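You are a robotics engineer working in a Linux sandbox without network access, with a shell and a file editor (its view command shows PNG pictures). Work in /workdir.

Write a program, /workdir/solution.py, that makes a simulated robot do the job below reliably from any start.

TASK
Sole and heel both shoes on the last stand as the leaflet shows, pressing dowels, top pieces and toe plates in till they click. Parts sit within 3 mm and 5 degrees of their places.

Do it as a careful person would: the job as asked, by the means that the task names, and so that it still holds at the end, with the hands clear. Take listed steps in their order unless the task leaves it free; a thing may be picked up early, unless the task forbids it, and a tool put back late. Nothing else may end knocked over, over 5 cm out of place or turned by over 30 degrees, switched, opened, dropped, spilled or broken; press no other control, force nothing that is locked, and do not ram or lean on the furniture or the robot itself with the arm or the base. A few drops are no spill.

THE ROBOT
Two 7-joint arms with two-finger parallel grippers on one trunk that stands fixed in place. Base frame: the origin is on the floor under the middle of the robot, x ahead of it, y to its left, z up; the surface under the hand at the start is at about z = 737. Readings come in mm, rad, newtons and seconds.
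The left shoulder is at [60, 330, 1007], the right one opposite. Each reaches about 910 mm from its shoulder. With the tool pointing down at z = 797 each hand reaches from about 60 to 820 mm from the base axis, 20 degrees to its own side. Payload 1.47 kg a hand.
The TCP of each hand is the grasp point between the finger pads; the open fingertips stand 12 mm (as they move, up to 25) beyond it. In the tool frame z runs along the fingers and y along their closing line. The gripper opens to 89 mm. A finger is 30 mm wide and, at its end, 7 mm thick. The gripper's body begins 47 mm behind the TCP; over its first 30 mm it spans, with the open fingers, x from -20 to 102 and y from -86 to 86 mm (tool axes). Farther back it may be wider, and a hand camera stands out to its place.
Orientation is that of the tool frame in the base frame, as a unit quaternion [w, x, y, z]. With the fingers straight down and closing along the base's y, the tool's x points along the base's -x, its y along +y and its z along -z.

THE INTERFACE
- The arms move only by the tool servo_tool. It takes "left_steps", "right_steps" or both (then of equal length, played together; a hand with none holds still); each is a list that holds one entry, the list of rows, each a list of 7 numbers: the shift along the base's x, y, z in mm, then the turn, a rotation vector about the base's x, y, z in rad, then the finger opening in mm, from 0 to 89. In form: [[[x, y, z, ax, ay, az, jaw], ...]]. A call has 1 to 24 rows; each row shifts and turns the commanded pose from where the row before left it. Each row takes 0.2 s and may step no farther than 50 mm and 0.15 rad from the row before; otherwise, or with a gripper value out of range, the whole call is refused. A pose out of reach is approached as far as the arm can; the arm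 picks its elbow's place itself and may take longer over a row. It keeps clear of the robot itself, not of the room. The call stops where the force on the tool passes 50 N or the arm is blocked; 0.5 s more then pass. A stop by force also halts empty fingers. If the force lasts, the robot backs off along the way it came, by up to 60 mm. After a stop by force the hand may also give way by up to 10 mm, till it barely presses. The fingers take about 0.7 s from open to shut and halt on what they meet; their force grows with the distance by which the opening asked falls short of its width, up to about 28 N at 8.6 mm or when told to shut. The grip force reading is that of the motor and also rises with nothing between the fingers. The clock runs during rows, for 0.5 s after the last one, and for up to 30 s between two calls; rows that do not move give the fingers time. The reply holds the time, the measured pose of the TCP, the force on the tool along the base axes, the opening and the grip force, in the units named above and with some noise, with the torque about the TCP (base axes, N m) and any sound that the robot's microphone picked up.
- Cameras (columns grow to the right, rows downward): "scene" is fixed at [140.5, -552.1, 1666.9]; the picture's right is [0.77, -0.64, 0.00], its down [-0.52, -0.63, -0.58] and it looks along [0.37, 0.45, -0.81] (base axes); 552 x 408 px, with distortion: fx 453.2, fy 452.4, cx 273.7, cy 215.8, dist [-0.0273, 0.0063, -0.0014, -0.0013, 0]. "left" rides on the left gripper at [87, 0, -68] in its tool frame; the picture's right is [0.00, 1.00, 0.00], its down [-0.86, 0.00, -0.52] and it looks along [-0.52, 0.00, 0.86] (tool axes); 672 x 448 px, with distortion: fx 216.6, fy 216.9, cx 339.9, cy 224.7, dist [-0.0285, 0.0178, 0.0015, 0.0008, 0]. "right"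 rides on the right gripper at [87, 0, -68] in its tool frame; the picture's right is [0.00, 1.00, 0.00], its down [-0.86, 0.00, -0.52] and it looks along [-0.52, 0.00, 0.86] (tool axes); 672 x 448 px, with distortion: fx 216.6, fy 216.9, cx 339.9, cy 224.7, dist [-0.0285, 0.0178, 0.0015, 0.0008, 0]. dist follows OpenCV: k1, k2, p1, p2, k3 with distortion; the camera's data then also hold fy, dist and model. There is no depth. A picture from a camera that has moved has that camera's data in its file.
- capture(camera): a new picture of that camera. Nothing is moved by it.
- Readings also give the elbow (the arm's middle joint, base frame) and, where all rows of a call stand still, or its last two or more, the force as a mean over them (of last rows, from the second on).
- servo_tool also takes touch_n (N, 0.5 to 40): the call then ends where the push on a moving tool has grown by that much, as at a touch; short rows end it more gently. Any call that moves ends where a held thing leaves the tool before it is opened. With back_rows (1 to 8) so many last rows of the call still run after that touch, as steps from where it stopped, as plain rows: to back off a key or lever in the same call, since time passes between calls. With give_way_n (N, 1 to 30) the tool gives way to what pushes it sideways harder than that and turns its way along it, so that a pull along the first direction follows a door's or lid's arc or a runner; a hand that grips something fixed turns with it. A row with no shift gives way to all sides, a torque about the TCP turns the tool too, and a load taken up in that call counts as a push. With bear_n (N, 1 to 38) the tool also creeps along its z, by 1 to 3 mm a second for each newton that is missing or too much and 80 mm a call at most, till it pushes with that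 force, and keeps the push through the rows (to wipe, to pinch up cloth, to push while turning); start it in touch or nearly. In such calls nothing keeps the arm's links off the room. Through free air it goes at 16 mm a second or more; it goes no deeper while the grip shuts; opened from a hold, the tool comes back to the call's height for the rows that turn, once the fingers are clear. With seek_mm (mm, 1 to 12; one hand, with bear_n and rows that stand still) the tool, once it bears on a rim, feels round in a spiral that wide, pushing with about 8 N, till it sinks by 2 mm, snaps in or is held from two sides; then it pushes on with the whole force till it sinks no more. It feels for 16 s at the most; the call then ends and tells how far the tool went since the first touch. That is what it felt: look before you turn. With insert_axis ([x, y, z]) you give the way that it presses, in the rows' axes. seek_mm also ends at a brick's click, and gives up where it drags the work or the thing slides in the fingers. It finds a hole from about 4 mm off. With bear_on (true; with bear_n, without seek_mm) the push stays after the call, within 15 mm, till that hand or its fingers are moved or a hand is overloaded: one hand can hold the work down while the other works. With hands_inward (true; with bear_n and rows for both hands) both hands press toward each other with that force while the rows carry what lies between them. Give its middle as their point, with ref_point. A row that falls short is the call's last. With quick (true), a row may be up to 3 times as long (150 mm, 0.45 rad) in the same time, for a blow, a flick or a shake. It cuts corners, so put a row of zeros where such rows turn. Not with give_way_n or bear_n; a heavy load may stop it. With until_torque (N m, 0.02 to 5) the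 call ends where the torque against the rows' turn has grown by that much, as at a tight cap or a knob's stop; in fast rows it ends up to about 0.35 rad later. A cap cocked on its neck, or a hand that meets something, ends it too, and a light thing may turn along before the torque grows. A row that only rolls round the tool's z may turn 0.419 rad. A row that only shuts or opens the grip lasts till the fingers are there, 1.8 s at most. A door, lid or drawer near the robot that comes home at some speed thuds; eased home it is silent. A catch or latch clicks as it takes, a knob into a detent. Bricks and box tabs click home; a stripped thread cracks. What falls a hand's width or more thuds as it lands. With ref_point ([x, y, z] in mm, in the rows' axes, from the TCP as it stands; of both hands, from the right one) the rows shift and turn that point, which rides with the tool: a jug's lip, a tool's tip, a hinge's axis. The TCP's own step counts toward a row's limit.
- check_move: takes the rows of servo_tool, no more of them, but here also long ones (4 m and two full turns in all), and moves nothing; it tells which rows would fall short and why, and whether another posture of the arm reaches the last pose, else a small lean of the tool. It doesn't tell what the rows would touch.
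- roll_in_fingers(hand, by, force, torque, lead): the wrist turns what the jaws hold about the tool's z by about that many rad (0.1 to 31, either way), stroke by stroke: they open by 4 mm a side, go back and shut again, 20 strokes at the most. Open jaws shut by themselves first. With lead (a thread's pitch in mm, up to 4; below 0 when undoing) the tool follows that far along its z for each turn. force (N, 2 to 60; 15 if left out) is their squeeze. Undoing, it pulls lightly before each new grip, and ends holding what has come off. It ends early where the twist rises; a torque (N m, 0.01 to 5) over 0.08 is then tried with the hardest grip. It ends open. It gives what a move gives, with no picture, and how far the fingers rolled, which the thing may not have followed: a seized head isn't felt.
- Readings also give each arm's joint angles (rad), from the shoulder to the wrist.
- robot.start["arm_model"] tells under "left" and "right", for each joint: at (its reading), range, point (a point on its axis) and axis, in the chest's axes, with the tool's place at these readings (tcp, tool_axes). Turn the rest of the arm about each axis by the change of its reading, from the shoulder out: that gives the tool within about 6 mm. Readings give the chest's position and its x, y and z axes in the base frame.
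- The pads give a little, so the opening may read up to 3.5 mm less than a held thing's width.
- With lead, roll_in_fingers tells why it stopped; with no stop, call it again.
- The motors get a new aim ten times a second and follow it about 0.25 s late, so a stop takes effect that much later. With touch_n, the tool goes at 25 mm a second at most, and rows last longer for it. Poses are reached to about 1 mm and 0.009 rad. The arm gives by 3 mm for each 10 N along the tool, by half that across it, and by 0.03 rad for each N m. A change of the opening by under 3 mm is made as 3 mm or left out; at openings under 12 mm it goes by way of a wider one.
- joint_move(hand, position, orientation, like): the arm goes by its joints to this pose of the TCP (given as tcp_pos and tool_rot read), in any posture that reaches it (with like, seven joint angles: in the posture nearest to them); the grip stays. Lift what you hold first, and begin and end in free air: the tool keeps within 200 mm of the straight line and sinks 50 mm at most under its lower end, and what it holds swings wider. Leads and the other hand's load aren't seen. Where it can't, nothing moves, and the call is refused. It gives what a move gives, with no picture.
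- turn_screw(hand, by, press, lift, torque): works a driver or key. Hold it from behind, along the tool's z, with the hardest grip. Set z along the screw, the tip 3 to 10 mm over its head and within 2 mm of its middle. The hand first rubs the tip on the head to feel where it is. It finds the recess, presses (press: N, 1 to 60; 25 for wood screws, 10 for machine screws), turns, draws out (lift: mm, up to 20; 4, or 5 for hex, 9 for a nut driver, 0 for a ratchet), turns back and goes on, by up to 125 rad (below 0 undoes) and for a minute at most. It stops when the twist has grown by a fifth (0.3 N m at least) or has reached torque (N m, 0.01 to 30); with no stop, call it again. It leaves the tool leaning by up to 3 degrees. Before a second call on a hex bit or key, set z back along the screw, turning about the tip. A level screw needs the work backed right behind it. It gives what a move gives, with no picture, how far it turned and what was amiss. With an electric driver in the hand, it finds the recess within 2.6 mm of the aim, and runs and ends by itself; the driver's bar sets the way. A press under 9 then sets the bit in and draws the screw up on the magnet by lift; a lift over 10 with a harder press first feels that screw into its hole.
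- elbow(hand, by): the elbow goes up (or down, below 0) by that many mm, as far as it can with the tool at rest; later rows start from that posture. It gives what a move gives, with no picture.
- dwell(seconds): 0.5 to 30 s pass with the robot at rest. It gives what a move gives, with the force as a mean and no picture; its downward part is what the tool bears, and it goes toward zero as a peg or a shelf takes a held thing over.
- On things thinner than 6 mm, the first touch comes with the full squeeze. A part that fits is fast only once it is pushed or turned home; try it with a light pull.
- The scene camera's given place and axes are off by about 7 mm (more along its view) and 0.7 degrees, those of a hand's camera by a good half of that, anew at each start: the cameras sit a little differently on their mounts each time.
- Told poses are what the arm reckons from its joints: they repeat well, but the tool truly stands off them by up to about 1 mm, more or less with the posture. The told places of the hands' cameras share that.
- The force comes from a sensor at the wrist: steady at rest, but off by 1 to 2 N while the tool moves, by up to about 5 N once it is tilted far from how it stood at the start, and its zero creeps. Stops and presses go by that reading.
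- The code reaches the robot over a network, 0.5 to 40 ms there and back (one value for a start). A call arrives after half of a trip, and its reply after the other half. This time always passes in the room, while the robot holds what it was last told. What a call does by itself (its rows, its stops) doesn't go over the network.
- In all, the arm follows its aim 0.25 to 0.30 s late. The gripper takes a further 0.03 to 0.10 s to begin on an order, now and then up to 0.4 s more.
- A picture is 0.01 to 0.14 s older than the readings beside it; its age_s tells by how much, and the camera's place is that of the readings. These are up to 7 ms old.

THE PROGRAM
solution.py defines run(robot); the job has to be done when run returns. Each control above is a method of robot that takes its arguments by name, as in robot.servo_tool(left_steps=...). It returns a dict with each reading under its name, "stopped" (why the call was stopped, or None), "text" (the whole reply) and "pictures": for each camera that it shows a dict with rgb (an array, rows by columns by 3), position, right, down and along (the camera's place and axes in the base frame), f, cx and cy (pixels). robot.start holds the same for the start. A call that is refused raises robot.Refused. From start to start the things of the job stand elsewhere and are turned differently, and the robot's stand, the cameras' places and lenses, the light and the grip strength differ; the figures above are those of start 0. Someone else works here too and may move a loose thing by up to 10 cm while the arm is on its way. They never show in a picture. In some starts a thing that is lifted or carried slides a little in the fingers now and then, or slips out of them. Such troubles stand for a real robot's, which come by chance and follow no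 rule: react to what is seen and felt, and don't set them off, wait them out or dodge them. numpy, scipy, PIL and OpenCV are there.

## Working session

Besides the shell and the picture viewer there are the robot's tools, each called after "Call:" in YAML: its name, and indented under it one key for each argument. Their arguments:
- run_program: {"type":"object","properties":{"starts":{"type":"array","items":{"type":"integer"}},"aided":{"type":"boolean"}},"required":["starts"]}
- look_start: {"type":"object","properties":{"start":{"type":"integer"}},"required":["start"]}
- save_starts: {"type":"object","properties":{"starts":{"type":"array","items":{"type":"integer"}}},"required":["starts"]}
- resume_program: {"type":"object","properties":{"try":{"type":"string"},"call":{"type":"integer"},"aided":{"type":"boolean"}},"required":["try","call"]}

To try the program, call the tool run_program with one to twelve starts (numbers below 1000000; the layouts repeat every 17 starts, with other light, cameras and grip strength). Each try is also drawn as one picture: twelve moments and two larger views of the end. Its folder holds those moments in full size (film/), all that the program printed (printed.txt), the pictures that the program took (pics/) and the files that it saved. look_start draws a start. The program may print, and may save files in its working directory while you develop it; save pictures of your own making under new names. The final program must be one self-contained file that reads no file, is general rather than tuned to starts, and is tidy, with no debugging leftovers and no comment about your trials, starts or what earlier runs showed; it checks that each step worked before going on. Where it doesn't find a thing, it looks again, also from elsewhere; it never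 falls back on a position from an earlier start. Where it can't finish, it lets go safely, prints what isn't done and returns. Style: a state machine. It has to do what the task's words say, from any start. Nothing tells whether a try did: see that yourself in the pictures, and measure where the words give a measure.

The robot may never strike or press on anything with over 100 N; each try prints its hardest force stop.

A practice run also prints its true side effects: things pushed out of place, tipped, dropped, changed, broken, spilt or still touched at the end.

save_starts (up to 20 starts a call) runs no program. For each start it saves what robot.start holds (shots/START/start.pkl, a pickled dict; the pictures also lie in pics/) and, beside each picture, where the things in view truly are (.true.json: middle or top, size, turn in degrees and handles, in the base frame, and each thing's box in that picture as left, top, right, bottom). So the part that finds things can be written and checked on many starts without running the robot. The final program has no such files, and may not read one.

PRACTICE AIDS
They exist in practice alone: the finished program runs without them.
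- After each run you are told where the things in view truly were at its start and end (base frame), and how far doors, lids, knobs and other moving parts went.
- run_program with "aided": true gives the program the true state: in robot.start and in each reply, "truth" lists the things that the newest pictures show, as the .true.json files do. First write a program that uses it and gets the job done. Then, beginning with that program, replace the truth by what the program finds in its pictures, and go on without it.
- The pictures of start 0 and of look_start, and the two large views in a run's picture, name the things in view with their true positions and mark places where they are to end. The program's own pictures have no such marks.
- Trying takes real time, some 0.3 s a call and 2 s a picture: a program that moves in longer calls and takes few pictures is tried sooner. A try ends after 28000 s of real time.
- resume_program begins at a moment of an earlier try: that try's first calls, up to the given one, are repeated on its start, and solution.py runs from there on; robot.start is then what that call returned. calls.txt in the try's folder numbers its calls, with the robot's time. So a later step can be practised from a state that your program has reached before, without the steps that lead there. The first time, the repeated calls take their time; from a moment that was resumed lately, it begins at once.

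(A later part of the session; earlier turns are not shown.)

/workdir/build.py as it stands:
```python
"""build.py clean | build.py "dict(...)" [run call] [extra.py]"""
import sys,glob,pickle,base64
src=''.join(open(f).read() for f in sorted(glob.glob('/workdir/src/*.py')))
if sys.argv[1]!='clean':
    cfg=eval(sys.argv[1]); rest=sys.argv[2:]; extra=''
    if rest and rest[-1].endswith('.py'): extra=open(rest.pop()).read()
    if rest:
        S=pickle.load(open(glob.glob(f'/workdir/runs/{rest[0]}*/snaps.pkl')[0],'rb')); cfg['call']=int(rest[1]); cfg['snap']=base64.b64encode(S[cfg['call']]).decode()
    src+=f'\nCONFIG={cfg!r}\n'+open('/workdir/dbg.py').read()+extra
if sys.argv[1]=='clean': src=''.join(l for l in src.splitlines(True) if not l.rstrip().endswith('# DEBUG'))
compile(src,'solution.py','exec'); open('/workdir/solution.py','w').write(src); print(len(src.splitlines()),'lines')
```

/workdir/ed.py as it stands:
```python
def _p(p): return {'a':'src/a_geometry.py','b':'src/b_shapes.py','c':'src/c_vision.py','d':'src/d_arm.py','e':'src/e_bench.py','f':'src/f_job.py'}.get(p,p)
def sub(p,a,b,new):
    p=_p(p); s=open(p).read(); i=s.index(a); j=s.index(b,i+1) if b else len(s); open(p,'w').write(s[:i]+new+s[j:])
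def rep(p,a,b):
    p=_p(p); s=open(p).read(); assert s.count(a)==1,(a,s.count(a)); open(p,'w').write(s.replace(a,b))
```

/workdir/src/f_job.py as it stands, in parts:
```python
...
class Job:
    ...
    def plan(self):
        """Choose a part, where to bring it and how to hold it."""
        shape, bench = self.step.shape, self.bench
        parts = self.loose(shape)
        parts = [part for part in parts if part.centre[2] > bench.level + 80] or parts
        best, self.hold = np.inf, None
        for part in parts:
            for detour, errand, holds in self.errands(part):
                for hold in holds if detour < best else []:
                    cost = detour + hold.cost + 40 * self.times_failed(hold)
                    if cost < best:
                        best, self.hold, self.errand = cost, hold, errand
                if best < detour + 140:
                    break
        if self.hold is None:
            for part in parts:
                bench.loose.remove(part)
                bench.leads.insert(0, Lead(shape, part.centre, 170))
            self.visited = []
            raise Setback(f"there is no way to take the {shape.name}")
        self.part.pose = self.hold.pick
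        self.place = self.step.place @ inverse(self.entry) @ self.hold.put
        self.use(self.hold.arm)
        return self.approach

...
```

```bash
cd /workdir && python3 - <<'E'
from ed import *
rep('f','if best < detour + 140:','if best < detour + 110:')
E
python3 build.py "dict(stop=1)"; cat sm.py; cat lg.py
```

```text
1970 lines
#!/usr/bin/env python3
# sm.py run[/start] [-a]: one line per step; without -a only the steps with something to note
import sys,re,glob
pat=sys.argv[1].replace('/','_start'); ALL='-a' in sys.argv
for d in sorted(glob.glob('/workdir/runs/'+pat) or glob.glob('/workdir/runs/'+pat+'_*'),key=lambda d:int(d.split('start')[-1])):
    steps={}; cur=None; last=''
    for l in open(d+'/log.txt'):
        m=re.match(r'== (\w+) \[(\d+)\] (.*) call (\d+)',l)
        if m:
            cur=steps.setdefault(int(m[2]),[m[3].replace(' right',' R').replace(' left',' L')+' #'+m[4]+':'])
            if m[1] in('search','give_up','put_down','set_aside'): cur.append(m[1].upper()[:6])
        elif l.startswith('>>> calls'): last=l[4:].strip()
        elif l.startswith('>>>') and cur is not None:
            t=re.sub(r'\s+',' ',l[4:].strip()).replace('[ ','[').replace(' ]',']'); t=re.sub(r'^short [a-z ]+','sh ',t); t=re.sub(r'(\d\.\d)\d(?=[ \]])',r'\1',t) if not t.startswith('seen') else t[:10]+re.sub(r'(\d\.\d)\d',r'\1',t[10:])
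            t=re.sub(r'stopped in row \d+ \(\w+ hand\): ','',t)
            cur.append(t[:70])
        elif re.match(r'\w+Error',l): cur.append(l.strip())
        elif 'thud' in l: cur.append('THUD')
    n=int(d.split('start')[-1]); print('#',d.split('/')[-1],f'L{n%17}',last,'steps',max(steps))
    for k,v in steps.items():
        t=' | '.join(v); t=re.sub(r'(SEARCH \| ){2,}',lambda m:f'SEARCHx{m[0].count("S")} | ',t)
        if ALL or re.search(r'SEARCHx|Setback|NOT|GIVE|Error|THUD|seek [^89]|rubbed|slid \[[^\]]*[2-9]\.|HOLD . (1[3-9]|[2-9]\d)\d|via|pressed 0',t): print(' ',k,t[:int(sys.argv[-1]) if sys.argv[-1].isdigit() and len(sys.argv)>2 else 420])
#!/usr/bin/env python3
# lg.py run/start 'from regex' 'to regex' [width] : compact slice of a log
import sys,re,glob
d=(glob.glob('/workdir/runs/'+sys.argv[1].replace('/','_start')) or glob.glob(f'/workdir/runs/{sys.argv[1]}*'))[0]
on=False; w=int(sys.argv[4]) if len(sys.argv)>4 else 190
for l in open(d+'/log.txt'):
    if on and re.search(sys.argv[3],l): break
    if not on and re.search(sys.argv[2],l): on=True
    if not on: continue
    if not (len(sys.argv)>5 and 'q' in sys.argv[5]): l=re.sub(r' q567 \[[^]]*\]','',l)
    l=re.sub(r"'stops so far': '[^']*',? ?",'',l)
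    l=re.sub(r"'stopped in row[^']*': (\"[^\"]*\"|'[^']*'),? ?",'',l)
    l=re.sub(r'stopped in row (\d+) \(\w+ hand\): the force on the tool changed by as m\w*',r'TOUCH\1',l)
    l=re.sub(r'stopped in row (\d+) \(\w+ hand\):',r'STOP\1',l)
    l=re.sub(r"\{'touch_n': (\d+)\}",r'T\1',l); l=l.replace('{}','').replace('np.float64','')
    l=re.sub(r'Grip\(at=.*?width=([\d.]+).*?\)',r'w\1',l)
    l=re.sub(r'\s+',' ',l).replace('[ ','[').replace(' ]',']').replace(', ',' ').strip()
    if l.startswith('view'): continue
    print(l[:w])
```

Call:
run_program:
  starts: [0]

```text
start 0: the program ran to its end; ended at 127 s after 70 calls; force stops 0; side effects: none; picture: runs/033_start0/film.png
truly, at the start (base frame, mm): steel shank middle [380.0, -387.0, 757.0], turned -3.0 degrees; cork filler middle [451.0, -328.0, 757.0], turned -3.0 degrees; leather sole middle [459.0, -141.0, 765.0], turned -3.0 degrees; dark heel lift middle [352.0, -235.0, 758.0], turned -3.0 degrees; pale heel lift middle [552.0, -246.0, 758.0], turned -3.0 degrees; dark heel lift middle [452.0, -241.0, 758.0], turned -3.0 degrees; steel shank middle [492.0, 453.0, 757.0], turned -5.0 degrees; cork filler middle [554.0, 384.0, 757.0], turned -5.0 degrees; leather sole middle [708.0, 156.0, 757.0], turned 176.0 degrees; dark heel lift middle [442.0, 307.0, 758.0], turned -5.0 degrees; pale heel lift middle [641.0, 288.0, 758.0], turned -5.0 degrees; dark heel lift middle [542.0, 298.0, 758.0], turned -5.0 degrees; heel dowel middle [472.0, -390.0, 766.0], turned -3.0 degrees; heel dowel middle [517.0, -393.0, 766.0], turned -3.0 degrees; rubber top piece middle [347.0, -323.0, 760.0], turned -3.0 degrees; toe plate middle [605.0, -420.0, 742.0], turned -34.0 degrees
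truly, at the end (base frame, mm): steel shank middle [479.0, -24.0, 866.0], turned -4.0 degrees; cork filler middle [451.0, -328.0, 757.0], turned -3.0 degrees; leather sole middle [459.0, -141.0, 765.0], turned -3.0 degrees; dark heel lift middle [352.0, -235.0, 758.0], turned -3.0 degrees; pale heel lift middle [552.0, -246.0, 758.0], turned -3.0 degrees; dark heel lift middle [452.0, -241.0, 758.0], turned -3.0 degrees; steel shank middle [492.0, 453.0, 757.0], turned -5.0 degrees; cork filler middle [554.0, 384.0, 757.0], turned -5.0 degrees; leather sole middle [708.0, 156.0, 757.0], turned 176.0 degrees; dark heel lift middle [442.0, 307.0, 758.0], turned -5.0 degrees; pale heel lift middle [641.0, 288.0, 758.0], turned -5.0 degrees; dark heel lift middle [542.0, 298.0, 758.0], turned -5.0 degrees; heel dowel middle [472.0, -390.0, 766.0], turned -3.0 degrees; heel dowel middle [517.0, -393.0, 766.0], turned -3.0 degrees; rubber top piece middle [347.0, -323.0, 760.0], turned -3.0 degrees; toe plate middle [605.0, -420.0, 742.0], turned -34.0 degrees
```

```bash
cd /workdir && python3 build.py "dict(cap=850)"
```

```text
1970 lines
```

Call:
run_program:
  starts: [17,18,22,23,24,25,27,28,30,31]

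```text
start 17: the program ran to its end; ended at 1042 s after 578 calls; force stops 2, the hardest at 51 N; side effects: none; picture: runs/034_start17/film.png
truly, at the start (base frame, mm): steel shank middle [380.0, -387.0, 755.0], turned -3.0 degrees; cork filler middle [451.0, -328.0, 755.0], turned -3.0 degrees; leather sole middle [459.0, -141.0, 763.0], turned -3.0 degrees; dark heel lift middle [352.0, -235.0, 756.0], turned -3.0 degrees; pale heel lift middle [552.0, -246.0, 756.0], turned -3.0 degrees; dark heel lift middle [452.0, -241.0, 756.0], turned -3.0 degrees; steel shank middle [492.0, 453.0, 755.0], turned -5.0 degrees; cork filler middle [554.0, 384.0, 755.0], turned -5.0 degrees; leather sole middle [708.0, 156.0, 755.0], turned 176.0 degrees; dark heel lift middle [442.0, 307.0, 756.0], turned -5.0 degrees; pale heel lift middle [641.0, 288.0, 756.0], turned -5.0 degrees; dark heel lift middle [542.0, 298.0, 756.0], turned -5.0 degrees; heel dowel middle [472.0, -390.0, 764.0], turned -3.0 degrees; heel dowel middle [517.0, -393.0, 764.0], turned -3.0 degrees; rubber top piece middle [347.0, -323.0, 758.0], turned -3.0 degrees; toe plate middle [605.0, -420.0, 741.0], turned -34.0 degrees
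truly, at the end (base frame, mm): leather sole middle [495.0, -26.0, 869.0], turned -4.0 degrees; dark heel lift middle [408.0, -20.0, 879.0], turned -4.0 degrees; pale heel lift middle [408.0, -20.0, 873.0], turned -4.0 degrees; dark heel lift middle [407.0, -20.0, 867.0], turned -4.0 degrees; leather sole middle [503.0, 94.0, 869.0], turned -4.0 degrees; dark heel lift middle [416.0, 100.0, 879.0], turned -5.0 degrees; pale heel lift middle [416.0, 100.0, 873.0], turned -5.0 degrees; dark heel lift middle [416.0, 100.0, 867.0], turned -5.0 degrees; rubber top piece middle [407.0, -20.0, 887.0], turned -4.0 degrees; toe plate middle [612.0, 90.0, 876.0], turned -3.0 degrees; rubber top piece middle [415.0, 100.0, 887.0], turned -5.0 degrees; toe plate middle [603.0, -38.0, 876.0], turned -4.0 degrees; parts board middle [453.0, -249.0, 752.0], turned -93.0 degrees; parts board middle [544.0, 306.0, 752.0], turned -95.0 degrees; wax tin middle [322.0, -570.0, 749.0], turned -94.0 degrees; cream jar middle [356.0, -653.0, 759.0], turned -94.0 degrees

start 18: the program ran to its end; ended at 1109 s after 622 calls; force stops 1, the hardest at 50 N; side effects: none; picture: runs/034_start18/film.png
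truly, at the start (base frame, mm): steel shank middle [345.0, -327.0, 755.0], turned 2.0 degrees; cork filler middle [410.0, -261.0, 755.0], turned 2.0 degrees; leather sole middle [402.0, -75.0, 764.0], turned 2.0 degrees; dark heel lift middle [304.0, -178.0, 757.0], turned 2.0 degrees; pale heel lift middle [504.0, -172.0, 757.0], turned 2.0 degrees; dark heel lift middle [404.0, -175.0, 757.0], turned 2.0 degrees; steel shank middle [390.0, 509.0, 755.0], turned 4.0 degrees; cork filler middle [461.0, 451.0, 755.0], turned 4.0 degrees; leather sole middle [668.0, 162.0, 741.0], turned 52.0 degrees; dark heel lift middle [364.0, 357.0, 757.0], turned 4.0 degrees; pale heel lift middle [563.0, 371.0, 757.0], turned 4.0 degrees; dark heel lift middle [464.0, 364.0, 757.0], turned 4.0 degrees; heel dowel middle [437.0, -322.0, 765.0], turned 2.0 degrees; heel dowel middle [482.0, -320.0, 765.0], turned 2.0 degrees; rubber top piece middle [307.0, -266.0, 758.0], turned 2.0 degrees; toe plate middle [361.0, -417.0, 744.0], turned -152.0 degrees
truly, at the end (base frame, mm): leather sole middle [422.0, 27.0, 870.0], turned 3.0 degrees; dark heel lift middle [328.0, 142.0, 880.0], turned 3.0 degrees; pale heel lift middle [334.0, 22.0, 874.0], turned 3.0 degrees; dark heel lift middle [334.0, 22.0, 868.0], turned 3.0 degrees; leather sole middle [416.0, 146.0, 870.0], turned 3.0 degrees; dark heel lift middle [334.0, 22.0, 880.0], turned 3.0 degrees; pale heel lift middle [328.0, 142.0, 874.0], turned 3.0 degrees; dark heel lift middle [328.0, 142.0, 868.0], turned 3.0 degrees; rubber top piece middle [334.0, 22.0, 887.0], turned 4.0 degrees; toe plate middle [530.0, 28.0, 876.0], turned 3.0 degrees; rubber top piece middle [328.0, 142.0, 887.0], turned 3.0 degrees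; toe plate middle [524.0, 156.0, 876.0], turned 3.0 degrees; parts board middle [465.0, 372.0, 752.0], turned -86.0 degrees; parts board middle [405.0, -183.0, 752.0], turned -88.0 degrees; wax tin middle [315.0, -534.0, 749.0], turned -87.0 degrees; cream jar middle [359.0, -612.0, 760.0], turned -87.0 degrees

start 22: the program ran to its end; ended at 1049 s after 569 calls; force stops 0; side effects: none; picture: runs/034_start22/film.png
truly, at the start (base frame, mm): steel shank middle [484.0, -445.0, 762.0], turned 5.0 degrees; cork filler middle [545.0, -377.0, 762.0], turned 5.0 degrees; leather sole middle [527.0, -190.0, 770.0], turned 5.0 degrees; dark heel lift middle [435.0, -299.0, 763.0], turned 5.0 degrees; pale heel lift middle [634.0, -281.0, 763.0], turned 5.0 degrees; dark heel lift middle [534.0, -290.0, 763.0], turned 5.0 degrees; steel shank middle [564.0, 448.0, 762.0], turned -10.0 degrees; cork filler middle [619.0, 374.0, 762.0], turned -10.0 degrees; leather sole middle [749.0, 155.0, 763.0], turned -179.0 degrees; dark heel lift middle [502.0, 307.0, 763.0], turned -10.0 degrees; pale heel lift middle [699.0, 271.0, 763.0], turned -10.0 degrees; dark heel lift middle [600.0, 289.0, 763.0], turned -10.0 degrees; heel dowel middle [576.0, -435.0, 771.0], turned 5.0 degrees; heel dowel middle [621.0, -431.0, 771.0], turned 5.0 degrees; rubber top piece middle [442.0, -387.0, 764.0], turned 5.0 degrees; toe plate middle [543.0, -504.0, 750.0], turned 148.0 degrees
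truly, at the end (base frame, mm): leather sole middle [557.0, -79.0, 876.0], turned 0.0 degrees; dark heel lift middle [469.0, -79.0, 886.0], turned 0.0 degrees; pale heel lift middle [469.0, -79.0, 880.0], turned 0.0 degrees; dark heel lift middle [468.0, -79.0, 874.0], turned 0.0 degrees; leather sole middle [557.0, 40.0, 876.0], turned 0.0 degrees; dark heel lift middle [470.0, 41.0, 874.0], turned 0.0 degrees; pale heel lift middle [470.0, 42.0, 880.0], turned 0.0 degrees; dark heel lift middle [470.0, 41.0, 886.0], turned 0.0 degrees; rubber top piece middle [469.0, -79.0, 894.0], turned 1.0 degrees; toe plate middle [665.0, -84.0, 882.0], turned 0.0 degrees; rubber top piece middle [469.0, 41.0, 894.0], turned 0.0 degrees; toe plate middle [666.0, 44.0, 882.0], turned 0.0 degrees; parts board middle [536.0, -298.0, 758.0], turned -85.0 degrees; parts board middle [603.0, 297.0, 758.0], turned -100.0 degrees; wax tin middle [419.0, -634.0, 755.0], turned -90.0 degrees

start 23: the program ran to its end; ended at 1176 s after 619 calls; force stops 1, the hardest at 62 N; side effects: none; picture: runs/034_start23/film.png
truly, at the start (base frame, mm): steel shank middle [598.0, -314.0, 754.0], turned 1.0 degrees; cork filler middle [664.0, -249.0, 754.0], turned 1.0 degrees; leather sole middle [657.0, -62.0, 762.0], turned 1.0 degrees; dark heel lift middle [558.0, -165.0, 755.0], turned 1.0 degrees; pale heel lift middle [758.0, -160.0, 755.0], turned 1.0 degrees; dark heel lift middle [658.0, -162.0, 755.0], turned 1.0 degrees; steel shank middle [531.0, 532.0, 754.0], turned 9.0 degrees; cork filler middle [608.0, 481.0, 754.0], turned 9.0 degrees; leather sole middle [636.0, 296.0, 762.0], turned 9.0 degrees; dark heel lift middle [520.0, 379.0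, 755.0], turned 9.0 degrees; pale heel lift middle [717.0, 411.0, 755.0], turned 9.0 degrees; dark heel lift middle [619.0, 395.0, 755.0], turned 9.0 degrees; heel dowel middle [690.0, -310.0, 763.0], turned 1.0 degrees; heel dowel middle [735.0, -309.0, 763.0], turned 1.0 degrees; rubber top piece middle [560.0, -253.0, 756.0], turned 1.0 degrees; toe plate middle [818.0, 100.0, 742.0], turned 81.0 degrees
truly, at the end (base frame, mm): leather sole middle [652.0, 56.0, 868.0], turned 5.0 degrees; dark heel lift middle [564.0, 47.0, 878.0], turned 6.0 degrees; pale heel lift middle [564.0, 47.0, 872.0], turned 6.0 degrees; dark heel lift middle [553.0, 167.0, 878.0], turned 6.0 degrees; leather sole middle [640.0, 175.0, 868.0], turned 6.0 degrees; dark heel lift middle [564.0, 48.0, 866.0], turned 5.0 degrees; pale heel lift middle [553.0, 167.0, 872.0], turned 6.0 degrees; dark heel lift middle [553.0, 167.0, 866.0], turned 6.0 degrees; rubber top piece middle [564.0, 47.0, 886.0], turned 7.0 degrees; toe plate middle [748.0, 189.0, 874.0], turned 5.0 degrees; rubber top piece middle [552.0, 167.0, 886.0], turned 6.0 degrees; toe plate middle [760.0, 62.0, 874.0], turned 6.0 degrees; parts board middle [619.0, 403.0, 751.0], turned -81.0 degrees; wax tin middle [569.0, -510.0, 748.0], turned -85.0 degrees; parts board middle [660.0, -170.0, 751.0], turned -89.0 degrees; cream jar middle [617.0, -586.0, 758.0], turned -85.0 degrees

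start 24: the program ran to its end; ended at 941 s after 531 calls; force stops 1, the hardest at 50 N; side effects: none; picture: runs/034_start24/film.png
truly, at the start (base frame, mm): steel shank middle [382.0, -426.0, 757.0], turned 0.0 degrees; cork filler middle [449.0, -363.0, 757.0], turned 0.0 degrees; leather sole middle [446.0, -176.0, 765.0], turned 0.0 degrees; dark heel lift middle [346.0, -276.0, 758.0], turned 0.0 degrees; pale heel lift middle [546.0, -275.0, 758.0], turned 0.0 degrees; dark heel lift middle [446.0, -276.0, 758.0], turned 0.0 degrees; steel shank middle [454.0, 428.0, 757.0], turned -4.0 degrees; cork filler middle [517.0, 361.0, 757.0], turned -4.0 degrees; leather sole middle [502.0, 174.0, 765.0], turned -4.0 degrees; dark heel lift middle [408.0, 281.0, 758.0], turned -4.0 degrees; pale heel lift middle [607.0, 268.0, 758.0], turned -4.0 degrees; dark heel lift middle [508.0, 274.0, 758.0], turned -4.0 degrees; heel dowel middle [475.0, -424.0, 766.0], turned 0.0 degrees; heel dowel middle [520.0, -423.0, 766.0], turned 0.0 degrees; rubber top piece middle [346.0, -364.0, 760.0], turned 0.0 degrees; toe plate middle [608.0, -221.0, 745.0], turned 23.0 degrees
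truly, at the end (base frame, mm): leather sole middle [461.0, -47.0, 872.0], turned 3.0 degrees; dark heel lift middle [373.0, -51.0, 882.0], turned 3.0 degrees; pale heel lift middle [373.0, -51.0, 876.0], turned 3.0 degrees; dark heel lift middle [373.0, -51.0, 870.0], turned 2.0 degrees; leather sole middle [455.0, 73.0, 872.0], turned 3.0 degrees; dark heel lift middle [367.0, 69.0, 882.0], turned 3.0 degrees; pale heel lift middle [367.0, 69.0, 876.0], turned 3.0 degrees; dark heel lift middle [367.0, 69.0, 870.0], turned 3.0 degrees; rubber top piece middle [373.0, -51.0, 889.0], turned 3.0 degrees; toe plate middle [569.0, -46.0, 878.0], turned 3.0 degrees; rubber top piece middle [367.0, 69.0, 889.0], turned 2.0 degrees; toe plate middle [563.0, 82.0, 878.0], turned 1.0 degrees; parts board middle [447.0, -284.0, 754.0], turned -90.0 degrees; parts board middle [509.0, 282.0, 754.0], turned -94.0 degrees; wax tin middle [352.0, -608.0, 751.0], turned -87.0 degrees; leaflet middle [755.0, -348.0, 870.0], turned -88.0 degrees

start 25: the program ran to its end; ended at 1060 s after 588 calls; force stops 0; side effects: none; picture: runs/034_start25/film.png
truly, at the start (base frame, mm): steel shank middle [563.0, -386.0, 770.0], turned -2.0 degrees; cork filler middle [633.0, -326.0, 770.0], turned -2.0 degrees; leather sole middle [637.0, -139.0, 778.0], turned -2.0 degrees; dark heel lift middle [533.0, -235.0, 771.0], turned -2.0 degrees; pale heel lift middle [732.0, -242.0, 771.0], turned -2.0 degrees; dark heel lift middle [632.0, -239.0, 771.0], turned -2.0 degrees; steel shank middle [473.0, 486.0, 770.0], turned 15.0 degrees; cork filler middle [555.0, 443.0, 770.0], turned 15.0 degrees; leather sole middle [792.0, 203.0, 755.0], turned 77.0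 degrees; dark heel lift middle [478.0, 332.0, 771.0], turned 15.0 degrees; pale heel lift middle [671.0, 384.0, 771.0], turned 15.0 degrees; dark heel lift middle [574.0, 358.0, 771.0], turned 15.0 degrees; heel dowel middle [656.0, -388.0, 779.0], turned -2.0 degrees; heel dowel middle [701.0, -389.0, 779.0], turned -2.0 degrees; rubber top piece middle [529.0, -323.0, 772.0], turned -2.0 degrees; toe plate middle [769.0, -348.0, 767.0], turned -140.0 degrees
truly, at the end (base frame, mm): leather sole middle [613.0, 19.0, 884.0], turned 6.0 degrees; dark heel lift middle [526.0, 10.0, 882.0], turned 6.0 degrees; pale heel lift middle [525.0, 10.0, 888.0], turned 6.0 degrees; dark heel lift middle [525.0, 10.0, 894.0], turned 6.0 degrees; leather sole middle [602.0, 137.0, 884.0], turned 5.0 degrees; dark heel lift middle [514.0, 130.0, 894.0], turned 6.0 degrees; pale heel lift middle [514.0, 130.0, 888.0], turned 6.0 degrees; dark heel lift middle [514.0, 129.0, 882.0], turned 5.0 degrees; rubber top piece middle [525.0, 10.0, 902.0], turned 6.0 degrees; toe plate middle [709.0, 152.0, 890.0], turned 5.0 degrees; rubber top piece middle [514.0, 129.0, 902.0], turned 5.0 degrees; toe plate middle [721.0, 25.0, 890.0], turned 5.0 degrees; parts board middle [573.0, 366.0, 766.0], turned -75.0 degrees; wax tin middle [531.0, -547.0, 763.0], turned -85.0 degrees; parts board middle [633.0, -247.0, 766.0], turned -92.0 degrees

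start 27: the program ran to its end; ended at 1096 s after 588 calls; force stops 1, the hardest at 61 N; side effects: none; picture: runs/034_start27/film.png
truly, at the start (base frame, mm): steel shank middle [585.0, -346.0, 766.0], turned 6.0 degrees; cork filler middle [646.0, -276.0, 766.0], turned 6.0 degrees; leather sole middle [625.0, -90.0, 774.0], turned 6.0 degrees; dark heel lift middle [534.0, -200.0, 767.0], turned 6.0 degrees; pale heel lift middle [733.0, -180.0, 767.0], turned 6.0 degrees; dark heel lift middle [634.0, -190.0, 767.0], turned 6.0 degrees; steel shank middle [531.0, 525.0, 766.0], turned 14.0 degrees; cork filler middle [612.0, 480.0, 766.0], turned 14.0 degrees; leather sole middle [656.0, 298.0, 774.0], turned 14.0 degrees; dark heel lift middle [533.0, 371.0, 767.0], turned 14.0 degrees; pale heel lift middle [727.0, 420.0, 767.0], turned 14.0 degrees; dark heel lift middle [630.0, 395.0, 767.0], turned 14.0 degrees; heel dowel middle [677.0, -335.0, 775.0], turned 6.0 degrees; heel dowel middle [722.0, -330.0, 775.0], turned 6.0 degrees; rubber top piece middle [543.0, -288.0, 769.0], turned 6.0 degrees; toe plate middle [633.0, -398.0, 754.0], turned -17.0 degrees
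truly, at the end (base frame, mm): leather sole middle [634.0, 29.0, 880.0], turned 5.0 degrees; dark heel lift middle [546.0, 21.0, 890.0], turned 5.0 degrees; pale heel lift middle [546.0, 21.0, 884.0], turned 5.0 degrees; dark heel lift middle [546.0, 21.0, 878.0], turned 5.0 degrees; leather sole middle [624.0, 148.0, 880.0], turned 5.0 degrees; dark heel lift middle [536.0, 141.0, 878.0], turned 5.0 degrees; pale heel lift middle [536.0, 141.0, 884.0], turned 5.0 degrees; dark heel lift middle [536.0, 141.0, 890.0], turned 5.0 degrees; rubber top piece middle [546.0, 21.0, 898.0], turned 5.0 degrees; toe plate middle [731.0, 161.0, 886.0], turned 3.0 degrees; rubber top piece middle [536.0, 141.0, 898.0], turned 5.0 degrees; toe plate middle [742.0, 34.0, 886.0], turned 5.0 degrees; wax tin middle [546.0, -536.0, 760.0], turned -85.0 degrees; parts board middle [629.0, 403.0, 763.0], turned -76.0 degrees; parts board middle [636.0, -198.0, 763.0], turned -84.0 degrees; cream jar middle [593.0, -612.0, 770.0], turned -85.0 degrees

start 28: the program ran to its end; ended at 528 s after 283 calls; force stops 0; side effects: none; picture: runs/034_start28/film.png
truly, at the start (base frame, mm): steel shank middle [347.0, -461.0, 758.0], turned -2.0 degrees; cork filler middle [416.0, -400.0, 758.0], turned -2.0 degrees; leather sole middle [419.0, -213.0, 767.0], turned -2.0 degrees; dark heel lift middle [315.0, -310.0, 760.0], turned -2.0 degrees; pale heel lift middle [515.0, -316.0, 760.0], turned -2.0 degrees; dark heel lift middle [415.0, -313.0, 760.0], turned -2.0 degrees; steel shank middle [537.0, 383.0, 758.0], turned -11.0 degrees; cork filler middle [591.0, 309.0, 758.0], turned -11.0 degrees; leather sole middle [553.0, 126.0, 767.0], turned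 -11.0 degrees; dark heel lift middle [473.0, 243.0, 760.0], turned -11.0 degrees; pale heel lift middle [669.0, 205.0, 760.0], turned -11.0 degrees; dark heel lift middle [571.0, 224.0, 760.0], turned -11.0 degrees; heel dowel middle [439.0, -462.0, 768.0], turned -2.0 degrees; heel dowel middle [484.0, -463.0, 768.0], turned -2.0 degrees; rubber top piece middle [312.0, -398.0, 761.0], turned -2.0 degrees; toe plate middle [580.0, -249.0, 747.0], turned 140.0 degrees
truly, at the end (base frame, mm): steel shank middle [423.0, -93.0, 868.0], turned -4.0 degrees; cork filler middle [499.0, -96.0, 875.0], turned -3.0 degrees; leather sole middle [419.0, -213.0, 767.0], turned -2.0 degrees; dark heel lift middle [315.0, -310.0, 760.0], turned -2.0 degrees; pale heel lift middle [515.0, -316.0, 760.0], turned -2.0 degrees; dark heel lift middle [415.0, -313.0, 760.0], turned -2.0 degrees; steel shank middle [430.0, 27.0, 868.0], turned -3.0 degrees; leather sole middle [553.0, 126.0, 767.0], turned -11.0 degrees; dark heel lift middle [473.0, 243.0, 760.0], turned -11.0 degrees; heel dowel middle [337.0, -87.0, 869.0], turned 53.0 degrees; heel dowel middle [340.0, -151.0, 743.0], turned -105.0 degrees; rubber top piece middle [312.0, -398.0, 761.0], turned -2.0 degrees; toe plate middle [580.0, -249.0, 747.0], turned 140.0 degrees; heel dowel middle [344.0, 32.0, 869.0], turned -40.0 degrees; heel dowel middle [367.0, -89.0, 869.0], turned -106.0 degrees; rubber top piece middle [489.0, 329.0, 761.0], turned -11.0 degrees

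start 30: the program ran to its end; ended at 976 s after 533 calls; force stops 1, the hardest at 50 N; side effects: none; picture: runs/034_start30/film.png
truly, at the start (base frame, mm): steel shank middle [462.0, -400.0, 756.0], turned 2.0 degrees; cork filler middle [527.0, -334.0, 756.0], turned 2.0 degrees; leather sole middle [517.0, -147.0, 764.0], turned 2.0 degrees; dark heel lift middle [420.0, -251.0, 757.0], turned 2.0 degrees; pale heel lift middle [620.0, -243.0, 757.0], turned 2.0 degrees; dark heel lift middle [520.0, -247.0, 757.0], turned 2.0 degrees; steel shank middle [475.0, 431.0, 756.0], turned -1.0 degrees; cork filler middle [542.0, 367.0, 756.0], turned -1.0 degrees; leather sole middle [536.0, 180.0, 764.0], turned -1.0 degrees; dark heel lift middle [436.0, 282.0, 757.0], turned -1.0 degrees; pale heel lift middle [636.0, 278.0, 757.0], turned -1.0 degrees; dark heel lift middle [536.0, 280.0, 757.0], turned -1.0 degrees; heel dowel middle [554.0, -394.0, 765.0], turned 2.0 degrees; heel dowel middle [599.0, -392.0, 765.0], turned 2.0 degrees; rubber top piece middle [423.0, -339.0, 758.0], turned 2.0 degrees; toe plate middle [567.0, -466.0, 744.0], turned 97.0 degrees
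truly, at the end (base frame, mm): leather sole middle [534.0, -42.0, 870.0], turned 1.0 degrees; dark heel lift middle [447.0, -43.0, 880.0], turned 1.0 degrees; pale heel lift middle [446.0, -43.0, 874.0], turned 1.0 degrees; dark heel lift middle [446.0, -43.0, 868.0], turned 1.0 degrees; leather sole middle [533.0, 78.0, 870.0], turned 0.0 degrees; dark heel lift middle [445.0, 78.0, 880.0], turned 1.0 degrees; pale heel lift middle [445.0, 78.0, 874.0], turned 1.0 degrees; dark heel lift middle [445.0, 78.0, 868.0], turned 1.0 degrees; rubber top piece middle [446.0, -43.0, 888.0], turned 1.0 degrees; toe plate middle [643.0, -45.0, 876.0], turned 1.0 degrees; rubber top piece middle [445.0, 77.0, 888.0], turned 0.0 degrees; toe plate middle [642.0, 83.0, 876.0], turned 0.0 degrees; parts board middle [521.0, -255.0, 752.0], turned -88.0 degrees; parts board middle [538.0, 288.0, 752.0], turned -91.0 degrees; wax tin middle [404.0, -598.0, 749.0], turned -89.0 degrees; cream jar middle [445.0, -678.0, 760.0], turned -89.0 degrees

start 31: the program ran to its end; ended at 1140 s after 601 calls; force stops 0; side effects: none; picture: runs/034_start31/film.png
truly, at the start (base frame, mm): steel shank middle [493.0, -388.0, 752.0], turned -6.0 degrees; cork filler middle [567.0, -333.0, 752.0], turned -6.0 degrees; leather sole middle [502.0, -145.0, 755.0], turned -2.0 degrees; dark heel lift middle [473.0, -235.0, 753.0], turned -6.0 degrees; pale heel lift middle [672.0, -257.0, 753.0], turned -6.0 degrees; dark heel lift middle [573.0, -246.0, 753.0], turned -6.0 degrees; steel shank middle [550.0, 473.0, 752.0], turned -8.0 degrees; cork filler middle [607.0, 401.0, 752.0], turned -8.0 degrees; leather sole middle [578.0, 216.0, 760.0], turned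 -8.0 degrees; dark heel lift middle [492.0, 330.0, 753.0], turned -8.0 degrees; pale heel lift middle [690.0, 301.0, 753.0], turned -8.0 degrees; dark heel lift middle [591.0, 315.0, 753.0], turned -8.0 degrees; heel dowel middle [585.0, -396.0, 761.0], turned -6.0 degrees; heel dowel middle [630.0, -401.0, 761.0], turned -6.0 degrees; rubber top piece middle [464.0, -323.0, 754.0], turned -6.0 degrees; toe plate middle [557.0, -454.0, 740.0], turned -11.0 degrees
truly, at the end (base frame, mm): leather sole middle [582.0, -19.0, 866.0], turned -6.0 degrees; dark heel lift middle [495.0, -10.0, 876.0], turned -6.0 degrees; pale heel lift middle [495.0, -10.0, 870.0], turned -6.0 degrees; dark heel lift middle [506.0, 109.0, 876.0], turned -5.0 degrees; leather sole middle [594.0, 100.0, 866.0], turned -6.0 degrees; dark heel lift middle [506.0, 109.0, 864.0], turned -5.0 degrees; pale heel lift middle [506.0, 109.0, 870.0], turned -5.0 degrees; dark heel lift middle [495.0, -10.0, 864.0], turned -6.0 degrees; rubber top piece middle [494.0, -10.0, 884.0], turned -7.0 degrees; toe plate middle [690.0, -34.0, 872.0], turned -6.0 degrees; rubber top piece middle [506.0, 109.0, 884.0], turned -5.0 degrees; toe plate middle [702.0, 93.0, 872.0], turned -7.0 degrees; parts board middle [573.0, -254.0, 748.0], turned -96.0 degrees; wax tin middle [392.0, -558.0, 745.0], turned -96.0 degrees; parts board middle [594.0, 323.0, 748.0], turned -98.0 degrees; cream jar middle [424.0, -641.0, 756.0], turned -96.0 degrees
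```

```bash
cd /workdir; ./sm.py 034
```

```text
# 034_start17 L0 calls 578 pics 96 real 1138 steps 20
  16 top piece L #436: | THUD | Setback: the held thing left the tool; the commanded pose is now the m | SEARCH | sh 2.4 | seen 0.92 [-0.3 -0.5 0.8] [-0.1 -0.0 -0.7] | before 1.6 | pressed 1 26 -0.0
  19 toe plate L #536: | HOLD r 155 40 (0, 0, -56, 0) | slid [0.9 0.0 -1.2] [-1.3 -2.9 0.9] | seek 12.4 | sh 2.0 | seen 0.93 [0.2 0.6 3.1] [-0.0 0.0 1.4] | before 2.3 | pressed 1 26 -0.1
# 034_start18 L1 calls 622 pics 101 real 1160 steps 20
  9 sole R #278: | HOLD r 116 54 (0, 0, 16, 7) | wiggle 8.8 | sh 8.5 | seen 0.95 [-0.2 1.9 0.0] [-0.0 0.0 1.3] | before 5.5 | rubbed 5.1 | seen 0.58 [-0.8 1.5 -1.3] [-0.1 0.4 0.6] | before 5.5 | rubbed 4.4 | seen 0.62 [0.8 1.1 -0.6] [-0.2 0.5 0.4] | before 5.7 | rubbed 4.2 | Setback: the sole does not go home | slid [-0.8 -0.4 -0.5] [0.5 -0.0 -0.3] | sh 0.5 | seen 0.97 [0.5 -0.1 0.0] [-0.0 0.0 -0.1] | before 0.5
  10 dark lift R #346: | slid [-0.0 -0.7 -0.2] [4.6 1.7 4.3] | Setback: the dark lift sits badly in the fingers | slid [0.1 0.1 -2.9] [0.2 -0.0 0.0] | sh 0.5 | seen 0.88 [-0.2 0.3 0.2] [-0.1 0.0 -0.1] | before 0.4
  18 toe plate R #550: | Setback: the fingers do not get round the part | HOLD r 92 21 (0, 180, 8, 0) | sh 1.6 | seen 0.94 [1.0 -0.1 2.3] [-0.0 0.0 -0.4] | before 1.6 | pressed 1 26 -0.5
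# 034_start22 L5 calls 569 pics 98 real 1087 steps 20
  3 cork filler R #111: | slid [0.2 5.3 -2.4] [2.8 0.8 -1.3] | sh 4.3 | seen 0.84 [-0.0 1.9 3.5] [0.4 -0.0 -0.1] | before -0.2
  11 dark lift L #318: | THUD | Setback: the held thing left the tool; the commanded pose is now the m | SEARCH | sh 0.9 | seen 0.84 [0.0 0.4 -0.0] [-0.3 -0.1 -0.7] | before 0.4
  12 pale lift L #355: | slid [-0.4 0.1 -2.6] [0.3 -0.2 -0.7] | sh 1.1 | seen 0.93 [0.0 0.0 0.7] [0.1 -0.0 0.6] | before 0.5
  19 toe plate L #535: | HOLD l 131 21 (0, 0, -48, 0) | wiggle 4.7 | sh 5.2 | seen 0.93 [0.1 0.5 1.9] [0.0 -0.0 0.8] | before 1.4 | pressed 1 26 -0.6
# 034_start23 L6 calls 619 pics 112 real 1234 steps 20
  19 toe plate L #511: | Setback: there is no way to take the toe plate | SEARCH | HOLD l 220 40 (0, 0, 0, 0) via set down | SEARCHx7 | HOLD l 95 40 (0, 180, 24, 0) | wiggle 6.8 | sh 2.7 | seen 0.88 [-0.1 -0.4 1.9] [0.0 0.0 -0.4] | before 1.2 | pressed 1 26 -0.2
# 034_start24 L7 calls 531 pics 92 real 1006 steps 20
# 034_start25 L8 calls 588 pics 100 real 1190 steps 20
  8 sole L #242: | HOLD l 120 54 (0, 0, 8, -7) | slid [0.8 -0.4 -1.4] [-1.0 -0.3 -0.2] | sh 1.1 | seen 0.95 [-0.1 0.6 0.2] [-0. -0.0 0.3] | before 5.6 | rubbed 5.1 | seen 0.95 [-0.3 0.7 -0.1] [-0.0 -0.0 0.0] | before 5.8 | rubbed 5.2 | seen 0.96 [-0.4 0.7 0.0] [-0.0 -0.0 0.0] | before 6.0 | rubbed 5.6 | Setback: the sole does not go home | sh 0.3 | seen 0.92 [0.1 -0.3 -0.0] [-0.0 -0. -0.1] | before 0.7
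  18 toe plate R #515: | HOLD l 132 40 (0, 0, -8, 0) | sh 2.4 | seen 0.93 [0.5 -0.5 2.4] [-0.0 0.0 -0.8] | before 1.8 | pressed 1 26 0.1
  19 toe plate L #550: | HOLD r 190 21 (0, 180, -48, -7) | wiggle 4.8 | sh 4.9 | seen 0.94 [0.1 0.2 2.0] [0.0 -0.0 0.0] | before 2.0 | pressed 1 26 -0.1
# 034_start27 L10 calls 588 pics 99 real 1158 steps 20
  17 top piece R #460: | slid [0.4 -2.4 -2.1] [-1.4 -0.5 0.5] | sh 1.2 | seen 0.84 [0.4 -0.1 1.4] [-0.1 -0.4 0.5] | before 3.4 | pressed 0 48 2.2 | seen 0.7 [-0.2 0.1 1.3] [-0.3 -0.2 0.2] | before 2.6 | pressed 1 26 -0.3
  18 toe plate R #496: | HOLD l 164 40 (0, 0, -48, 0) | sh 2.5 | seen 0.93 [0.7 0.1 1.5] [0.0 -0.0 -0.1] | before 1.6 | pressed 1 26 -0.3
  19 toe plate L #529: | HOLD r 134 21 (0, 180, 0, 0) via set down | SEARCH | sh 2.5 | seen 0.93 [0.5 -0.1 2.2] [0.0 -0. -1.0] | before 1.7 | pressed 1 26 -0.1
# 034_start28 L11 calls 283 pics 48 real 555 steps 7
  1 shank L #67: | Setback: the shank is not where it was | SEARCH | sh 4.2 | seen 0.96 [-1.3 -0.1 -1.1] [0.0 -0.1 0.3] | before -0.1
  5 dowel R #167: | Setback: the held thing left the tool; the commanded pose is now the m | SEARCH | sh 7.0 | before 6.8 | pressed 1 26 -0.2
  7 dowel L #237: | HOLD l 139 40 (0, 0, 0, 0) via set down | Setback: the dowel is not where it was | SEARCH | Setback: the arm does not get there | SEARCH | Setback: the arm does not get there | SEARCH | Setback: the arm does not get there | SEARCH | Setback: the arm does not get there | SEARCH | Setback: the arm does not get there | SEARCH | Setback: the arm does not get there | SEARCH | Setback: the arm does not get 
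# 034_start30 L13 calls 533 pics 92 real 1042 steps 20
  1 shank L #67: | sh 4.2 | seen 0.88 [-3.7 -0.4 2.3] [-0. 0.1 0.7] | before 2.4 | rubbed -0.2
  18 toe plate R #467: | wiggle 7.7 | seek 6.7 | sh 2.3 | seen 0.96 [0.1 -0.5 2.4] [-0.0 0.0 -0.3] | before 1.6 | pressed 1 26 0.1
# 034_start31 L14 calls 601 pics 106 real 1370 steps 20
  10 dark lift R #282: | THUD | Setback: the held thing left the tool; the commanded pose is now the m | SEARCH | sh 0.2 | seen 0.85 [-0.2 0.3 0.0] [0.1 -0.0 -0.4] | before 0.5
  13 pale lift R #363: | slid [0.1 -0.0 -3.2] [0.2 -0.0 0.1] | sh 0.4 | seen 0.94 [-0.0 0.5 0.5] [-0.1 0.0 -0.4] | before 0.2
  17 top piece R #460: | slid [-0.2 -2.3 -1.4] [-1.3 0.0 0.6] | sh -0.8 | seen 0.95 [-0.4 0.3 1.0] [-0.0 0.0 -1.6] | before 1.1 | pressed 1 26 -0.6
  19 toe plate L #517: | HOLD l 177 21 (0, 0, -32, 0) | Setback: the hand has met something | HOLD l 198 21 (0, 180, 32, 0) | Setback: the toe plate is not where it was | SEARCH | HOLD l 118 40 (0, 180, -16, 0) via set down | SEARCH | slid [0.4 -0.0 -1.0] [-0.2 -0.8 -0.8] | seek 12.8 | sh 12.7 | Setback: the toe plate does not go in | wiggle 7.5 | seek 7.5 | sh 1.4 | seen 0.94 [0.3 -0.2 2.8] [0.0 -0.0 -1.3] | before 1.7 |
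```

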